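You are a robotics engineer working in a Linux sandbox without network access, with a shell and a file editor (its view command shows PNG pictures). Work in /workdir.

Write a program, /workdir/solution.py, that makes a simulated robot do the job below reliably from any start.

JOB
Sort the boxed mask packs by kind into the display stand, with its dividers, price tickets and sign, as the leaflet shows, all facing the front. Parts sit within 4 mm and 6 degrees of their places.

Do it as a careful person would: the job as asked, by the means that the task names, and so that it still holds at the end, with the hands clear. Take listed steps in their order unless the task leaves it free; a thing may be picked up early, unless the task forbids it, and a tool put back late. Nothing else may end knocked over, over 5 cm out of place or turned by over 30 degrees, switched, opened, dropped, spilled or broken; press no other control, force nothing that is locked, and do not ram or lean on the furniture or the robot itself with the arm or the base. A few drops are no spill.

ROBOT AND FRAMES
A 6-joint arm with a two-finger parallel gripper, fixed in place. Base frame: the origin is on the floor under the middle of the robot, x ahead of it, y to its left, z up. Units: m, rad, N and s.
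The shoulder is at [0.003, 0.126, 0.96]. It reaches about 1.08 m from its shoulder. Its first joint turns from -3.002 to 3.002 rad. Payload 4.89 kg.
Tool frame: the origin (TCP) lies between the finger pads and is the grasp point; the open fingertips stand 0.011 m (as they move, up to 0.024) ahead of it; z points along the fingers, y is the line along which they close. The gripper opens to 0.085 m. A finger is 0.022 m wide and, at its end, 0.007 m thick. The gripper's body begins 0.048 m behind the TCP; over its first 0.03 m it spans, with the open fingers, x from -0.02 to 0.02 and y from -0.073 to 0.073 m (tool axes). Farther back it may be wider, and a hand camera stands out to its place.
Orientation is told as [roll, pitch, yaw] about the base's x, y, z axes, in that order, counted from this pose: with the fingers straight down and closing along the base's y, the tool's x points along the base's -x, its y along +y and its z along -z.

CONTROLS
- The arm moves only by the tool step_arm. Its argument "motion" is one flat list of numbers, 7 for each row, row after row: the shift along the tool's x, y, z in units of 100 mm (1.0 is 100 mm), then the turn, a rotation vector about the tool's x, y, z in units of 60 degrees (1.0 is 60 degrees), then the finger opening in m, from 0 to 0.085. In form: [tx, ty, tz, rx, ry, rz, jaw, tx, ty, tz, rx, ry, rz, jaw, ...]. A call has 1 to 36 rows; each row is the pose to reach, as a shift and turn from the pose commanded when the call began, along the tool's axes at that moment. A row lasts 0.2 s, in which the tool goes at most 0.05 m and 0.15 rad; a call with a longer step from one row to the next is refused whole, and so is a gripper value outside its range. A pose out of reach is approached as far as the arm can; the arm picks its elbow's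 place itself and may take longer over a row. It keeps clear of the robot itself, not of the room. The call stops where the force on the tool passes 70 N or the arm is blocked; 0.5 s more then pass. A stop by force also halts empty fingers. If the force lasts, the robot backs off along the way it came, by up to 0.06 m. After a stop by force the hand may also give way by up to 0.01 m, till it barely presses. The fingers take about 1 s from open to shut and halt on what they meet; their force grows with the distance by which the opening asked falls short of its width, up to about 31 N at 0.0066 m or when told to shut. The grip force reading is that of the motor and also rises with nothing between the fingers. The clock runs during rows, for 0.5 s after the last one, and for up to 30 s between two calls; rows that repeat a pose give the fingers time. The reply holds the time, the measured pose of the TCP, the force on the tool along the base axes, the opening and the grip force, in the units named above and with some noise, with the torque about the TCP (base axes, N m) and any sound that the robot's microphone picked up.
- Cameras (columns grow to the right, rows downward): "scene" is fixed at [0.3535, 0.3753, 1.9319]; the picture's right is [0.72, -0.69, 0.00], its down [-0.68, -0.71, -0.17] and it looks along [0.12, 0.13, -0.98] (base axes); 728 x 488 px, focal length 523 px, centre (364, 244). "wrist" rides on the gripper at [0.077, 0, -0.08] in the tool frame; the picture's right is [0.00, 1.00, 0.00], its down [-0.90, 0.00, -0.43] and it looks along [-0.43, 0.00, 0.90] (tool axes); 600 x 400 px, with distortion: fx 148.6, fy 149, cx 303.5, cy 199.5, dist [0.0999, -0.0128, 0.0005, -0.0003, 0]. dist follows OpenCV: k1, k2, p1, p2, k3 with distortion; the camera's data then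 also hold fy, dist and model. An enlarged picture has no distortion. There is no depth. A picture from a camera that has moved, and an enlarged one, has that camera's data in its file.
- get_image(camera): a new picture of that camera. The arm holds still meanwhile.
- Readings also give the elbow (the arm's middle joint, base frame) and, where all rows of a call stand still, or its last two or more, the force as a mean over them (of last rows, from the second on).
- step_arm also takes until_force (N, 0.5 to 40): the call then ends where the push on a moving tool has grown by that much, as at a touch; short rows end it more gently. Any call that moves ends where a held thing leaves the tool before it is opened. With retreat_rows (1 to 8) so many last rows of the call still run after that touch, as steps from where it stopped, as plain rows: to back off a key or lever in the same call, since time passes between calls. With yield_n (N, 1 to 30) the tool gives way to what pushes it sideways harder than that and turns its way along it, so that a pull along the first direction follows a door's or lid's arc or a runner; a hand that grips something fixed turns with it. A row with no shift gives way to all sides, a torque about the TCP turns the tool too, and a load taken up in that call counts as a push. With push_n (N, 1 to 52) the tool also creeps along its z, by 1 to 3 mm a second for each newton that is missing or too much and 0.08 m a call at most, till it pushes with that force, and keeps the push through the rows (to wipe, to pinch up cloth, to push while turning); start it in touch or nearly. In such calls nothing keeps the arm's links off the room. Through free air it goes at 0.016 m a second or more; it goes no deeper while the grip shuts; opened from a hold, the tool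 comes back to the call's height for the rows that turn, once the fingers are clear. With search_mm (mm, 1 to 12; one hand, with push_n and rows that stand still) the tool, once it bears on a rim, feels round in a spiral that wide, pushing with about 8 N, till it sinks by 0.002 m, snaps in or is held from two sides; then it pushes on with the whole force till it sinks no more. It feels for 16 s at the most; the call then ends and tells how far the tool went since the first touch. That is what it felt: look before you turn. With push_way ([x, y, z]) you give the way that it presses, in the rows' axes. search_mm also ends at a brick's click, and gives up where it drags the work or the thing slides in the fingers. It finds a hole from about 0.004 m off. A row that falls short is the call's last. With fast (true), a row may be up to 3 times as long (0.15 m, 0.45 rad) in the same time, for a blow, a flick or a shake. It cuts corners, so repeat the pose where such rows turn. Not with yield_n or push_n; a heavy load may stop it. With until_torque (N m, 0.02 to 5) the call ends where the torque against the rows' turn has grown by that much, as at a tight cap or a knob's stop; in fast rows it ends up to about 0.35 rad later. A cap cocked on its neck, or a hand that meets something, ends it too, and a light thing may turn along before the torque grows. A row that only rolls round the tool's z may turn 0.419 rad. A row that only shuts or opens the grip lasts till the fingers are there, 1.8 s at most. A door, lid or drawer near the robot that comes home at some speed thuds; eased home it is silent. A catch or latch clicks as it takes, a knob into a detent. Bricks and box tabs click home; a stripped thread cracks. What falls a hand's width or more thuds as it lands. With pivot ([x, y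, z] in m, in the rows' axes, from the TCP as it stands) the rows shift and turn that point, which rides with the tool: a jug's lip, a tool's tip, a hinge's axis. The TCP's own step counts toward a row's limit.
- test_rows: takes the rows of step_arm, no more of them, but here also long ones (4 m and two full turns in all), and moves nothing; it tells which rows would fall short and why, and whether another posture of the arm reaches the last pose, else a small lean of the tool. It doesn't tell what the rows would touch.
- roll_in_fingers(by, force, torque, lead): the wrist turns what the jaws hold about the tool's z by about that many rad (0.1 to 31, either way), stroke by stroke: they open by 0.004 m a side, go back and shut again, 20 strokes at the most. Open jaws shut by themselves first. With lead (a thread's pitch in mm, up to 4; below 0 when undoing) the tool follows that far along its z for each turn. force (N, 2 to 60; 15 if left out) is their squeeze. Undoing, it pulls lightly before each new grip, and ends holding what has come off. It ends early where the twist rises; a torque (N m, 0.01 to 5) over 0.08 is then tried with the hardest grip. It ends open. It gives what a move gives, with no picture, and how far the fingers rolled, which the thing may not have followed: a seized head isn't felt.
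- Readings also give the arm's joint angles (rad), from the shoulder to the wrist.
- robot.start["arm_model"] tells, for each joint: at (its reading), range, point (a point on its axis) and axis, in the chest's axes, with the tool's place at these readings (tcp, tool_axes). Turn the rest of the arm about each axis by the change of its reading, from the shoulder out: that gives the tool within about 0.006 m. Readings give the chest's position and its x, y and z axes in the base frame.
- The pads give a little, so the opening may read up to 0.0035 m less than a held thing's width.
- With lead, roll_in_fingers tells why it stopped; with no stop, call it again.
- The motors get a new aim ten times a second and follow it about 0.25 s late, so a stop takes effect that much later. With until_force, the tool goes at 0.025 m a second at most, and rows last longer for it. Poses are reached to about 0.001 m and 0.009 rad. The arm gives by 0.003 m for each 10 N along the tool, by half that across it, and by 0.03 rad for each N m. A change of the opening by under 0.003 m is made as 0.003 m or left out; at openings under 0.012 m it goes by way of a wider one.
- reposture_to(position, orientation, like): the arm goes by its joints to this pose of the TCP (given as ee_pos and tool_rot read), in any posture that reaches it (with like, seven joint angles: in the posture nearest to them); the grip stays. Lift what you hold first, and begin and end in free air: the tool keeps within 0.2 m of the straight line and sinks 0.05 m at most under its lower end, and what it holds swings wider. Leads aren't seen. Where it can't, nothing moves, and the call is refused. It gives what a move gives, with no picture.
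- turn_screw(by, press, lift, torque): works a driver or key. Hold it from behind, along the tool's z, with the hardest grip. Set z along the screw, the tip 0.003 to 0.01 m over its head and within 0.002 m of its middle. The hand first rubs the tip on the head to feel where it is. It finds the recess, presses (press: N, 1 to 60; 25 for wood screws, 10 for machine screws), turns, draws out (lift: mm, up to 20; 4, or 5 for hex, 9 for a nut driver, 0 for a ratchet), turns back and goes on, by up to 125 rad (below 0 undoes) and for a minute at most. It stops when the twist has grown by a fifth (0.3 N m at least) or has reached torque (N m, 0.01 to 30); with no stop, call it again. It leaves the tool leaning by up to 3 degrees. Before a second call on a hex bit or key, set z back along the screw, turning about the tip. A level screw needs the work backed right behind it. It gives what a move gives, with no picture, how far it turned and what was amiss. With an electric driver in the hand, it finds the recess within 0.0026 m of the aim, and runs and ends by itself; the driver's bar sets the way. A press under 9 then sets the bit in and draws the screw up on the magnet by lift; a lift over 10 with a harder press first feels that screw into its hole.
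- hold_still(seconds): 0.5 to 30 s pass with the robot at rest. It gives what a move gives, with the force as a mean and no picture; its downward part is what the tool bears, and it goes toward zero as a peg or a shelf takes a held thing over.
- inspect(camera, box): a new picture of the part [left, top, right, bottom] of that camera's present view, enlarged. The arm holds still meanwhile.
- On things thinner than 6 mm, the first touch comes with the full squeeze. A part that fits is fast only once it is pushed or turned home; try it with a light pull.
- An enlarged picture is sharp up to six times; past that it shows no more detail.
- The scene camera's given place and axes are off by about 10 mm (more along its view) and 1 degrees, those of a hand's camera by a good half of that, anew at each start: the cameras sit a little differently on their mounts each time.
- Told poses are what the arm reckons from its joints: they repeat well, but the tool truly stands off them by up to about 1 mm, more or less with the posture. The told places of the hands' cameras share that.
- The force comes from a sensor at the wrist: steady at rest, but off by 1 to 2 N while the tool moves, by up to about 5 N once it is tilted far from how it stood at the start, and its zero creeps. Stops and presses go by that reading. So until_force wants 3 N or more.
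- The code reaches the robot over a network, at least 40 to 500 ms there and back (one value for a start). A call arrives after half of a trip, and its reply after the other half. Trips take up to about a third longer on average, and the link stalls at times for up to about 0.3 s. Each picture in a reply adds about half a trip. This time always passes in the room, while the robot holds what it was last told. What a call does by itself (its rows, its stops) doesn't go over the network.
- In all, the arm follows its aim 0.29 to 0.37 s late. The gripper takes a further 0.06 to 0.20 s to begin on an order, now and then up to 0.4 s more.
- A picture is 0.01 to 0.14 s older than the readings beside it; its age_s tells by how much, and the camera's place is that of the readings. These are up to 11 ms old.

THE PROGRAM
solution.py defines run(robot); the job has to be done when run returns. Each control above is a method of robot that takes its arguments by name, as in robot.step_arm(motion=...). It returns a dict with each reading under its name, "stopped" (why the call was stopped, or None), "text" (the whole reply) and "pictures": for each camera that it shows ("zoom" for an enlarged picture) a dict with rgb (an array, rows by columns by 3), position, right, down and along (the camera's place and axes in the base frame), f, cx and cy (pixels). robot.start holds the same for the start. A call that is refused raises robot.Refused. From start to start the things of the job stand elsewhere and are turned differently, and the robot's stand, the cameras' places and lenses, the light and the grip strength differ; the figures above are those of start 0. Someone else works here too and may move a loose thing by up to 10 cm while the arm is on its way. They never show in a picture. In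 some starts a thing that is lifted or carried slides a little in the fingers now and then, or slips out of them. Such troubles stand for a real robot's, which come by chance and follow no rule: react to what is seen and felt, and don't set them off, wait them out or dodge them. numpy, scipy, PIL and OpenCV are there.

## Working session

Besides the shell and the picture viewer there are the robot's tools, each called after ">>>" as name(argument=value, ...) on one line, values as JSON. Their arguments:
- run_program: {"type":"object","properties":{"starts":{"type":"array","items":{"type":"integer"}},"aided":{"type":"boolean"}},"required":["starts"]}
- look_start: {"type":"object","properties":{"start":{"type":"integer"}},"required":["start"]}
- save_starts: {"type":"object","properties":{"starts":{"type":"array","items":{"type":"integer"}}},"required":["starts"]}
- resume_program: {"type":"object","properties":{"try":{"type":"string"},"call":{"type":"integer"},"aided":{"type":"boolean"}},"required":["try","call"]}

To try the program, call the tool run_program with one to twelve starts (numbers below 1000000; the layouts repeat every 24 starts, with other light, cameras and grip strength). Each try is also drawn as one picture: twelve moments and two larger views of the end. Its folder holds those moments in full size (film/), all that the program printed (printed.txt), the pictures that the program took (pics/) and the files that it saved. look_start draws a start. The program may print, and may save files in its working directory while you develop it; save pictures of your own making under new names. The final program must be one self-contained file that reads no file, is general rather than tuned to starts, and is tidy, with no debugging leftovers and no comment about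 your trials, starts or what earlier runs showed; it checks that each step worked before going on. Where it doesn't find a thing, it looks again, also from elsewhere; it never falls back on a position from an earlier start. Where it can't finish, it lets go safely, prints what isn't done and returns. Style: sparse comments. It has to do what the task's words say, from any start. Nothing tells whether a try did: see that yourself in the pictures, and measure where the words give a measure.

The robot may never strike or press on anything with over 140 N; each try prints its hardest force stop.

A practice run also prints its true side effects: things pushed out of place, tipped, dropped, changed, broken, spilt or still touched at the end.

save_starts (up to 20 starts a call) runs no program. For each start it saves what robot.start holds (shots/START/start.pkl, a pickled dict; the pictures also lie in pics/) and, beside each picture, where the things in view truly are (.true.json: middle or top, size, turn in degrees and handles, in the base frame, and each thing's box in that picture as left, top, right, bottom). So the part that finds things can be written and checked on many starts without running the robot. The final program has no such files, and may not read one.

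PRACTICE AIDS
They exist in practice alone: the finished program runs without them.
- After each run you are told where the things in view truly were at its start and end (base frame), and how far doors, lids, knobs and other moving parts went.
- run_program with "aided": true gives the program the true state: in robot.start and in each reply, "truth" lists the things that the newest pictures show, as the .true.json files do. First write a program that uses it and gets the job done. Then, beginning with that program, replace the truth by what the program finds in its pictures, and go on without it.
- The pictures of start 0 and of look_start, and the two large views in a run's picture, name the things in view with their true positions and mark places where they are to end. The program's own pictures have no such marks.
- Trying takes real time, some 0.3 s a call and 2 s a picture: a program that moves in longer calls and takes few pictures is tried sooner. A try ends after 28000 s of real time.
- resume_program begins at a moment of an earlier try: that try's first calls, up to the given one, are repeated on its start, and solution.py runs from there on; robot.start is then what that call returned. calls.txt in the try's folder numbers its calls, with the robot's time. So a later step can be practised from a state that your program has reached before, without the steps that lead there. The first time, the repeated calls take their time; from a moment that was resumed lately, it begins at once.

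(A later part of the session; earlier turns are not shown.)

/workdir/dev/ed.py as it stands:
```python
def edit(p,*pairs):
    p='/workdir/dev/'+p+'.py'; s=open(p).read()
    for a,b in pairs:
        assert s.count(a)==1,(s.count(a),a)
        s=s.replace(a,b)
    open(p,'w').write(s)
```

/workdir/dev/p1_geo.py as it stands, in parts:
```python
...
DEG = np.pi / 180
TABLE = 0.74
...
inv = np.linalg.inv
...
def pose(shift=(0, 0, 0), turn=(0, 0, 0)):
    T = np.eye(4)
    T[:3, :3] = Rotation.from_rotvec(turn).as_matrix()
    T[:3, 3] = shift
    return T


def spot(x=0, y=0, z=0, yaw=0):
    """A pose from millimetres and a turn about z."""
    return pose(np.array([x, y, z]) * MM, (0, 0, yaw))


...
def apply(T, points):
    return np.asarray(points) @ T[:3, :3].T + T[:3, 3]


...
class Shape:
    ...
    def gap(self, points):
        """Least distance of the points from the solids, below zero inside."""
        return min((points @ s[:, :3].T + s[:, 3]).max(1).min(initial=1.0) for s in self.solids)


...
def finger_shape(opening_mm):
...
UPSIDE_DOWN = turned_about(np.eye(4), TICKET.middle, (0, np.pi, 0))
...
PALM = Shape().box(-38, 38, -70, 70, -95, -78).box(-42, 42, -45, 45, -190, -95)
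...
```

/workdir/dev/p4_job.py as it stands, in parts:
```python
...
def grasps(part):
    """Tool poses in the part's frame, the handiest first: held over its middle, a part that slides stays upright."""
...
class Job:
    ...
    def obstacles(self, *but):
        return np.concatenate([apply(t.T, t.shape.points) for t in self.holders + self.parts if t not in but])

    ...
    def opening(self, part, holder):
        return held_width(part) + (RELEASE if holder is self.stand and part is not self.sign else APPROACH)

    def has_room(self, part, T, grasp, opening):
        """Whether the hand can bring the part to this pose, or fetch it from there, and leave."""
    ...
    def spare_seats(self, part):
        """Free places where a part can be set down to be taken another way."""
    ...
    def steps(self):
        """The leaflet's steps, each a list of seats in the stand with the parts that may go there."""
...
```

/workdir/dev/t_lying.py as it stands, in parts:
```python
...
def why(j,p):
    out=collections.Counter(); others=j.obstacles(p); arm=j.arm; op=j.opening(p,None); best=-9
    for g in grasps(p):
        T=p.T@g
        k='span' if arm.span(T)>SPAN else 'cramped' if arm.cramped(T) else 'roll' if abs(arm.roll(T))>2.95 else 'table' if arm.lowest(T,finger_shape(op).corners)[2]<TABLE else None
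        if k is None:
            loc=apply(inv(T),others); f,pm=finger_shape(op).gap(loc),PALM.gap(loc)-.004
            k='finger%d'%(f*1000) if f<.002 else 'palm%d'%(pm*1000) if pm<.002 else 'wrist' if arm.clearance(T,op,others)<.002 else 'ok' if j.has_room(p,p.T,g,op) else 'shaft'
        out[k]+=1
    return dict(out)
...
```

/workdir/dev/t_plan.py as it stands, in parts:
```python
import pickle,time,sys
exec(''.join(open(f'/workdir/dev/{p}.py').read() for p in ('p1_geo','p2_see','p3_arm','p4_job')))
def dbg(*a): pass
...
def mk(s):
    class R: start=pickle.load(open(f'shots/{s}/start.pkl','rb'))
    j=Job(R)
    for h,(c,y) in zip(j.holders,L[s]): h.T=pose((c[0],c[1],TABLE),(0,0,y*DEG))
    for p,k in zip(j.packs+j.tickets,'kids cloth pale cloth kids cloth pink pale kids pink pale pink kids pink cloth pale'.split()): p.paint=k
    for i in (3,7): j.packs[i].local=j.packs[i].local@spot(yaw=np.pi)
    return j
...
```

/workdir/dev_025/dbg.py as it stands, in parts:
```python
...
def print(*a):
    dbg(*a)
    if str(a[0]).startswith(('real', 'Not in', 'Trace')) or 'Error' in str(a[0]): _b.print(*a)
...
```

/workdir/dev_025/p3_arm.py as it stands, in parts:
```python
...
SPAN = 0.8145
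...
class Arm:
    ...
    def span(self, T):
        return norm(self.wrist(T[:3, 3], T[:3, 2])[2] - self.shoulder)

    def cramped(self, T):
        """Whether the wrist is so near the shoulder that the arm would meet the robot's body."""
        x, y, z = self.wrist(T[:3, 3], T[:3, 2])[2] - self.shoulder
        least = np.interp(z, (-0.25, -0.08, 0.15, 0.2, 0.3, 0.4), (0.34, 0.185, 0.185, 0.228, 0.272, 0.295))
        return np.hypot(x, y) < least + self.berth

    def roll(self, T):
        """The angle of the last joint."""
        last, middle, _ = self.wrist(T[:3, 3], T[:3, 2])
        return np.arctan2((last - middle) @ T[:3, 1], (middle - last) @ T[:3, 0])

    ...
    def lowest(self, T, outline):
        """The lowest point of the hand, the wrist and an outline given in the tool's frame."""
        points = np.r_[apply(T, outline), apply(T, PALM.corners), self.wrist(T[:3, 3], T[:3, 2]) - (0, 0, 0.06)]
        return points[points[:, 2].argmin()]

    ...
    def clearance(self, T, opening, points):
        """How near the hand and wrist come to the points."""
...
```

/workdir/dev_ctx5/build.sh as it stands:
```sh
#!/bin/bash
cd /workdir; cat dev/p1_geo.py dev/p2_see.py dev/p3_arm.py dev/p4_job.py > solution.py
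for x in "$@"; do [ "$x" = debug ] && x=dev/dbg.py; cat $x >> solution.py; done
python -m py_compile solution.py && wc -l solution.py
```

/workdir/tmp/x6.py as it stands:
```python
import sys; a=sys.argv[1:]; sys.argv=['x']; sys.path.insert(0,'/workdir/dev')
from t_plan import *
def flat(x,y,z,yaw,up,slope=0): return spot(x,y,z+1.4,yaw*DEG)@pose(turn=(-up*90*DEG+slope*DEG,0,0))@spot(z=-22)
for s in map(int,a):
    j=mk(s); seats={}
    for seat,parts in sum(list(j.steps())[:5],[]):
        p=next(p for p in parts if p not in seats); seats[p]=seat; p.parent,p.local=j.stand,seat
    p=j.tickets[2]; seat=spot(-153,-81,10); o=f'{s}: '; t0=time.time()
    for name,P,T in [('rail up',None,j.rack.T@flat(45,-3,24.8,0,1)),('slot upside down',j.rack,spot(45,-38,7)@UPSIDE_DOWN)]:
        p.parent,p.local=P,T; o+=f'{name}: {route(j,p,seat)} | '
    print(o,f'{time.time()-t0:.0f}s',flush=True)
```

```bash
cd /workdir; cat > tmp/x7.py <<'E'
import sys; a=sys.argv[1:]; sys.argv=['x']; sys.path.insert(0,'/workdir/dev')
from t_plan import *
import collections
def why(j,p,T0,op):
    out=[]; others=j.obstacles(p); arm=j.arm
    for i,g in enumerate(grasps(p)):
        T=T0@g
        k='span' if arm.span(T)>SPAN else 'cramped' if arm.cramped(T) else 'roll' if abs(arm.roll(T))>2.95 else 'table' if arm.lowest(T,finger_shape(op).corners)[2]<TABLE else None
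        if k is None:
            loc=apply(inv(T),others); f,pm=finger_shape(op).gap(loc),PALM.gap(loc)-.004
            k='finger%d'%(f*1000) if f<.002 else 'palm%d'%(pm*1000) if pm<.002 else 'wrist' if arm.clearance(T,op,others)<.002 else 'ok' if j.has_room(p,T0,g,op) else 'shaft'
        out.append(k)
    return out
s=int(a[0])
j=mk(s); seats={}
for seat,parts in sum(list(j.steps())[:5],[]):
    p=next(p for p in parts if p not in seats); seats[p]=seat; p.parent,p.local=j.stand,seat
p=j.tickets[2]; seat=spot(-153,-81,10)
p.parent,p.local=j.rack,spot(45,-38,7)@UPSIDE_DOWN
G=grasps(p)
def nm(g): return '%s%d/%d'%('F' if g[1,0]<0 or g[2,0]>0.9 else 'B',round(np.arctan2(g[1,2],-g[2,2])/DEG),round(1000*g[2,3]))
def ok(T,op): return {i for i,k in enumerate(why(j,p,T,op)) if k=='ok'}
A=ok(p.T,j.opening(p,j.rack)); print('slot upside',[(i,nm(G[i])) for i in sorted(A)])
for h,pl in j.spare_seats(p):
    B=ok(h.T@pl,j.opening(p,h)); print(h.name,np.round(pl[:3,3]*1000),np.round(pl[:3,2]),np.round(pl[:3,1]),len(B),'shared',sorted(A&B),[nm(G[i]) for i in sorted(B)])
E
timeout 500 python tmp/x7.py 1
```

```text
slot upside [(1, 'F180/6'), (3, 'F167/6'), (5, 'F163/6'), (7, 'F-167/6'), (9, 'B-180/6'), (11, 'B167/6'), (13, 'B163/6'), (17, 'F180/3'), (19, 'F167/3'), (21, 'F163/3'), (23, 'F-167/3'), (25, 'B-180/3'), (27, 'B167/3'), (29, 'B163/3'), (31, 'B-167/3'), (33, 'F180/0'), (35, 'F167/0'), (37, 'F163/0'), (39, 'F-167/0'), (41, 'B-180/0'), (43, 'B167/0'), (45, 'B163/0'), (47, 'B-167/0'), (49, 'F154/10'), (51, 'B154/10'), (57, 'F154/8'), (59, 'B154/8'), (65, 'F146/10'), (67, 'B146/10'), (73, 'F146/8'), (75, 'B146/8'), (81, 'F137/11'), (83, 'B137/11'), (89, 'F137/9'), (91, 'B137/9')]
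rack [ 45. -38.   7.] [0. 0. 1.] [0. 1. 0.] 35 shared [] ['F0/38', 'F13/38', 'F17/38', 'F-13/38', 'B0/38', 'B13/38', 'B17/38', 'F0/41', 'F13/41', 'F17/41', 'F-13/41', 'B0/41', 'B13/41', 'B17/41', 'B-13/41', 'F0/44', 'F13/44', 'F17/44', 'F-13/44', 'B0/44', 'B13/44', 'B17/44', 'B-13/44', 'F26/34', 'B26/34', 'F26/36', 'B26/36', 'F34/33', 'B34/33', 'F34/35', 'B34/35', 'F43/33', 'B43/33', 'F43/35', 'B43/35']
rack [ 45. -38.   7.] [0. 0. 1.] [-0. -1.  0.] 32 shared [] ['F0/38', 'F-13/38', 'B0/38', 'B13/38', 'B17/38', 'B-13/38', 'F0/41', 'F13/41', 'F-13/41', 'B0/41', 'B13/41', 'B17/41', 'B-13/41', 'F0/44', 'F13/44', 'F-13/44', 'B0/44', 'B13/44', 'B17/44', 'B-13/44', 'F-26/34', 'B-26/34', 'F-26/36', 'B-26/36', 'F-34/33', 'B-34/33', 'F-34/35', 'B-34/35', 'F-43/33', 'B-43/33', 'F-43/35', 'B-43/35']
tray [ 0.  6. 43.] [ 0. -1.  0.] [0. 0. 1.] 14 shared [] ['F-52/32', 'F-52/34', 'F-63/31', 'F-63/33', 'F-90/22', 'F-90/22', 'F-82/25', 'F-98/19', 'F-75/27', 'F-105/16', 'F-90/31', 'F-90/13', 'F-90/39', 'F-90/5']
tray [  0. -50.  43.] [0. 1. 0.] [ 0.  0. -1.] 14 shared [] ['F52/32', 'F52/34', 'F63/31', 'F63/33', 'F90/22', 'B90/22', 'B98/19', 'F82/25', 'B105/17', 'F75/27', 'F90/31', 'B90/13', 'F90/39', 'B90/5']
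tray [ -0. -50.  43.] [0. 1. 0.] [-0. -0.  1.] 14 shared [] ['B-52/32', 'B-52/34', 'B-63/31', 'B-63/33', 'F-90/22', 'B-90/22', 'F-98/19', 'B-82/25', 'F-105/16', 'B-75/27', 'F-90/13', 'B-90/31', 'F-90/5', 'B-90/39']
tray [ 0.  6. 43.] [-0. -1.  0.] [-0. -0. -1.] 14 shared [] ['B52/32', 'B52/34', 'B63/31', 'B63/33', 'F90/22', 'F90/22', 'F82/25', 'F98/19', 'F75/27', 'F105/17', 'F90/13', 'F90/31', 'F90/5', 'F90/39']
tray [ 0. 92. 43.] [ 0. -1.  0.] [0. 0. 1.] 14 shared [] ['F-52/32', 'F-52/34', 'F-63/31', 'F-63/33', 'F-90/22', 'F-90/22', 'F-82/25', 'F-98/19', 'F-75/27', 'F-105/16', 'F-90/31', 'F-90/13', 'F-90/39', 'F-90/5']
tray [ 0. 37. 43.] [0. 1. 0.] [ 0.  0. -1.] 10 shared [] ['F90/22', 'B90/22', 'B98/19', 'F82/25', 'B105/17', 'F75/27', 'F90/31', 'B90/13', 'F90/39', 'B90/5']
tray [-0. 37. 43.] [0. 1. 0.] [-0. -0.  1.] 10 shared [] ['F-90/22', 'B-90/22', 'F-98/19', 'B-82/25', 'F-105/16', 'B-75/27', 'F-90/13', 'B-90/31', 'F-90/5', 'B-90/39']
tray [ 0. 92. 43.] [-0. -1.  0.] [-0. -0. -1.] 14 shared [] ['B52/32', 'B52/34', 'B63/31', 'B63/33', 'F90/22', 'F90/22', 'F82/25', 'F98/19', 'F75/27', 'F105/17', 'F90/13', 'F90/31', 'F90/5', 'F90/39']
tray [ 0.  6. 43.] [ 0. -1.  0.] [0. 0. 1.] 32 shared [] ['B-34/33', 'B-34/35', 'B-43/33', 'B-43/35', 'F-52/32', 'B-52/32', 'F-52/34', 'B-52/34', 'F-63/31', 'B-63/31', 'F-63/33', 'B-63/33', 'F-90/22', 'F-90/22', 'B-90/22', 'F-90/22', 'F-82/25', 'F-98/19', 'B-82/25', 'F-98/19', 'F-75/27', 'F-105/16', 'B-75/27', 'F-105/16', 'F-90/31', 'F-90/13', 'B-90/31', 'F-90/13', 'F-90/39', 'F-90/5', 'B-90/39', 'F-90/5']
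tray [  0. -50.  43.] [0. 1. 0.] [ 0.  0. -1.] 30 shared [] ['F43/33', 'F43/35', 'F52/32', 'B52/32', 'F52/34', 'B52/34', 'F63/31', 'B63/31', 'F63/33', 'B63/33', 'F90/22', 'F90/22', 'F90/22', 'B90/22', 'B98/19', 'F82/25', 'F98/19', 'F82/25', 'B105/17', 'F75/27', 'F105/17', 'F75/27', 'F90/31', 'F90/13', 'F90/31', 'B90/13', 'F90/39', 'F90/5', 'F90/39', 'B90/5']
tray [ -0. -50.  43.] [0. 1. 0.] [-0. -0.  1.] 30 shared [] ['B-43/33', 'B-43/35', 'F-52/32', 'B-52/32', 'F-52/34', 'B-52/34', 'F-63/31', 'B-63/31', 'F-63/33', 'B-63/33', 'F-90/22', 'F-90/22', 'B-90/22', 'F-90/22', 'F-82/25', 'F-98/19', 'B-82/25', 'F-98/19', 'F-75/27', 'F-105/16', 'B-75/27', 'F-105/16', 'F-90/31', 'F-90/13', 'B-90/31', 'F-90/13', 'F-90/39', 'F-90/5', 'B-90/39', 'F-90/5']
tray [ 0.  6. 43.] [-0. -1.  0.] [-0. -0. -1.] 32 shared [] ['F34/33', 'F34/35', 'F43/33', 'F43/35', 'F52/32', 'B52/32', 'F52/34', 'B52/34', 'F63/31', 'B63/31', 'F63/33', 'B63/33', 'F90/22', 'F90/22', 'F90/22', 'B90/22', 'B98/19', 'F82/25', 'F98/19', 'F82/25', 'B105/17', 'F75/27', 'F105/17', 'F75/27', 'F90/31', 'F90/13', 'F90/31', 'B90/13', 'F90/39', 'F90/5', 'F90/39', 'B90/5']
tray [ 0. 92. 43.] [ 0. -1.  0.] [0. 0. 1.] 32 shared [] ['B-34/33', 'B-34/35', 'B-43/33', 'B-43/35', 'F-52/32', 'B-52/32', 'F-52/34', 'B-52/34', 'F-63/31', 'B-63/31', 'F-63/33', 'B-63/33', 'F-90/22', 'F-90/22', 'B-90/22', 'F-90/22', 'F-82/25', 'F-98/19', 'B-82/25', 'F-98/19', 'F-75/27', 'F-105/16', 'B-75/27', 'F-105/16', 'F-90/31', 'F-90/13', 'B-90/31', 'F-90/13', 'F-90/39', 'F-90/5', 'B-90/39', 'F-90/5']
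tray [ 0. 37. 43.] [0. 1. 0.] [ 0.  0. -1.] 24 shared [] ['F63/31', 'B63/31', 'F63/33', 'B63/33', 'F90/22', 'F90/22', 'F90/22', 'B90/22', 'B98/19', 'F82/25', 'F98/19', 'F82/25', 'B105/17', 'F75/27', 'F105/17', 'F75/27', 'F90/31', 'F90/13', 'F90/31', 'B90/13', 'F90/39', 'F90/5', 'F90/39', 'B90/5']
tray [-0. 37. 43.] [0. 1. 0.] [-0. -0.  1.] 24 shared [] ['F-63/31', 'B-63/31', 'F-63/33', 'B-63/33', 'F-90/22', 'F-90/22', 'B-90/22', 'F-90/22', 'F-82/25', 'F-98/19', 'B-82/25', 'F-98/19', 'F-75/27', 'F-105/16', 'B-75/27', 'F-105/16', 'F-90/31', 'F-90/13', 'B-90/31', 'F-90/13', 'F-90/39', 'F-90/5', 'B-90/39', 'F-90/5']
tray [ 0. 92. 43.] [-0. -1.  0.] [-0. -0. -1.] 32 shared [] ['F34/33', 'F34/35', 'F43/33', 'F43/35', 'F52/32', 'B52/32', 'F52/34', 'B52/34', 'F63/31', 'B63/31', 'F63/33', 'B63/33', 'F90/22', 'F90/22', 'F90/22', 'B90/22', 'B98/19', 'F82/25', 'F98/19', 'F82/25', 'B105/17', 'F75/27', 'F105/17', 'F75/27', 'F90/31', 'F90/13', 'F90/31', 'B90/13', 'F90/39', 'F90/5', 'F90/39', 'B90/5']
```

```bash
cd /workdir
python - <<'E'
import sys; sys.path.insert(0,'/workdir/dev')
from ed import edit
edit('p4_job',("""            seats += [(tray, spot(0, y, 43.4, yaw) @ pose(turn=(side * 90 * DEG, 0, 0)) @ spot(z=-28))
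                      for tray in self.trays for y in (-21.5, 64.5) for yaw in (0, np.pi) for side in (1, -1)]
""","""            ways = [pose(turn=(side * 90 * DEG, 0, 0)) @ spot(z=-28) @ way for way in EITHER_WAY for side in (1, -1)]
            seats += [(tray, spot(0, y, 43.4, yaw) @ way)
                      for tray in self.trays for y in (-21.5, 64.5) for yaw in (0, np.pi) for way in ways]
"""),("for way in (np.eye(4), UPSIDE_DOWN)]","for way in EITHER_WAY]"),
("NOWHERE = pose((0, 0, -1))\n","NOWHERE = pose((0, 0, -1))\nEITHER_WAY = np.eye(4), UPSIDE_DOWN\n"))
E
(timeout 560 python tmp/x6.py 1 9 > tmp/a1.txt &  timeout 560 python tmp/x6.py 17 22 > tmp/a2.txt; wait); cat tmp/a1.txt tmp/a2.txt
```

```text
1: rail up: F90d41>t>F43d30>r>F13d25 | slot upside down: F137d52>t>F90d41>t>F43d30>r>F13d25 |  44s
9: rail up: F90d41>t>F43d30>r>F13d25 | slot upside down: F137d52>t>F90d41>t>F43d30>r>F13d25 |  25s
17: rail up: F90d41>t>F43d30 | slot upside down: F137d52>t>F90d41>t>F43d30 |  22s
22: rail up: F90d41>t>F34d29>r>F13d25 | slot upside down: F146d53>t>F90d41>t>F34d29>r>F13d25 |  31s
```

```bash
cd /workdir; cat dev/build.sh; dev/build.sh; awk 'length>120{print FILENAME": "FNR}' solution.py; grep -n "dbg\|report_lost\|ftr(\|terr(" solution.py; python - <<'E'
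import ast,re,collections
src=open('/workdir/solution.py').read(); t=ast.parse(src)
names=collections.Counter(re.findall(r'[A-Za-z_]\w*',src))
defs=[n.name for n in ast.walk(t) if isinstance(n,(ast.FunctionDef,ast.ClassDef))]
print('unused defs',[d for d in defs if names[d]<2])
for f in ast.walk(t):
    if isinstance(f,ast.FunctionDef):
        st={n.id for n in ast.walk(f) if isinstance(n,ast.Name) and isinstance(n.ctx,ast.Store)}|{a.arg for a in f.args.args}
        ld={n.id for n in ast.walk(f) if isinstance(n,ast.Name) and isinstance(n.ctx,ast.Load)}
        u=st-ld-{'_','self'}
        if u: print(f.name,u)
glob={n.id for s in t.body if isinstance(s,ast.Assign) for n in ast.walk(s) if isinstance(n,ast.Name) and isinstance(n.ctx,ast.Store)}
print([g for g in glob if names[g]<2]); print(len(src.splitlines()))
attrs=collections.Counter(n.attr for n in ast.walk(t) if isinstance(n,ast.Attribute) and isinstance(n.ctx,ast.Load))
print({n.attr for n in ast.walk(t) if isinstance(n,ast.Attribute) and isinstance(n.ctx,ast.Store)}-set(attrs))
E
(timeout 550 python dev/t_plan.py 0 1 2 3 4 5 6 7 8 9 10 11 > tmp/a1.txt &  timeout 550 python dev/t_plan.py 12 13 14 15 16 17 18 19 20 21 22 23 > tmp/a2.txt; wait); cat tmp/a1.txt tmp/a2.txt
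```

```text
#!/bin/bash
cd /workdir; cat dev/p1_geo.py dev/p2_see.py dev/p3_arm.py dev/p4_job.py > solution.py
[ $# = 0 ] && sed -i -E '/^ *(dbg|report_lost)\(/d' solution.py
for x in "$@"; do [ "$x" = debug ] && x=dev/dbg.py; cat $x >> solution.py; done
python -m py_compile solution.py && wc -l solution.py
1489 solution.py
unused defs []
[]
1489
set()
0: p3L-1 p5L3@18 p1R3@18 p4R2 p8R2 tF13d25 tF13d25 tF13d25 tF13d25 sR3/8  8s
1: tF13d25 tF13d25 tF13d25 tF13d25  1s
2: p5R3 p4R1 tF13d25 tF13d25 tF13d25 tF13d25  3s
3: p5R1 tF13d25 tF13d25 tF13d25 tF13d25  2s
4: tF13d25 tF13d25 tF13d19 tF13d25  2s
5: p5R1 tF13d25 tF13d22 tF13d25 tF13d25  2s
6: tF13d25 tF13d25 tF13d25 tF13d25  2s
7: p5R1 tF13d25 tF13d25 tF13d25 tF13d25  2s
8: tF13d25 tF13d25 tF13d25 tF13d25  2s
9: p5R3 p4L1 tF13d25 tF13d25 tF13d25 tF13d25  3s
10: p5R2 tF13d25 tF13d22 tF13d25 tF13d25  2s
11: tF13d25 tF13d25 tF13d25 tF13d25  2s
12: p5R1 tF13d25 tF13d25 tF13d25 tF13d25  2s
13: p5R3@18 p4R2 tF13d25 tF13d25 tF13d25 tF13d25  6s
14: tF13d19 tF13d19 tF13d25 tF13d25  2s
15: p5L5@29 p1R3 p4R2 tF13d25 tF13d22 tF13d22 tF13d25 sR4  6s
16: p5R1 tF13d25 tF13d25 tF13d22 tF13d25  2s
17: p5R5@29 p1R1 p3L-1>t>R3 p4L3 p8R1 tF13d25 tF13d19 tF13d22 tF13d25 sR3  11s
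18: p5R3 p4R1 tF13d25 tF13d25 tF13d25 tF13d25 sR1  3s
19: p5R2 tF13d25 tF13d25 tF13d25 tF13d25  2s
20: p3L-1 p5R5@29 p1R1 p4R3 tF13d25 tF13d25 tF13d25 tF13d25 sR3  3s
21: p5R3 tF13d25 tF13d22 tF13d19 tF13d25  2s
22: p5R3 p1R2 tF13d25 tF13d25 tF13d25 tF13d25 sR1/8  2s
23: tF13d25 tF13d25 tF13d25 tF13d25  1s
```

```bash
cd /workdir; dev/build.sh; cp solution.py dev/clean_027.py; mkdir -p dev_027; cp dev/p[1-4]_*.py dev_027/
```

```text
1489 solution.py
```

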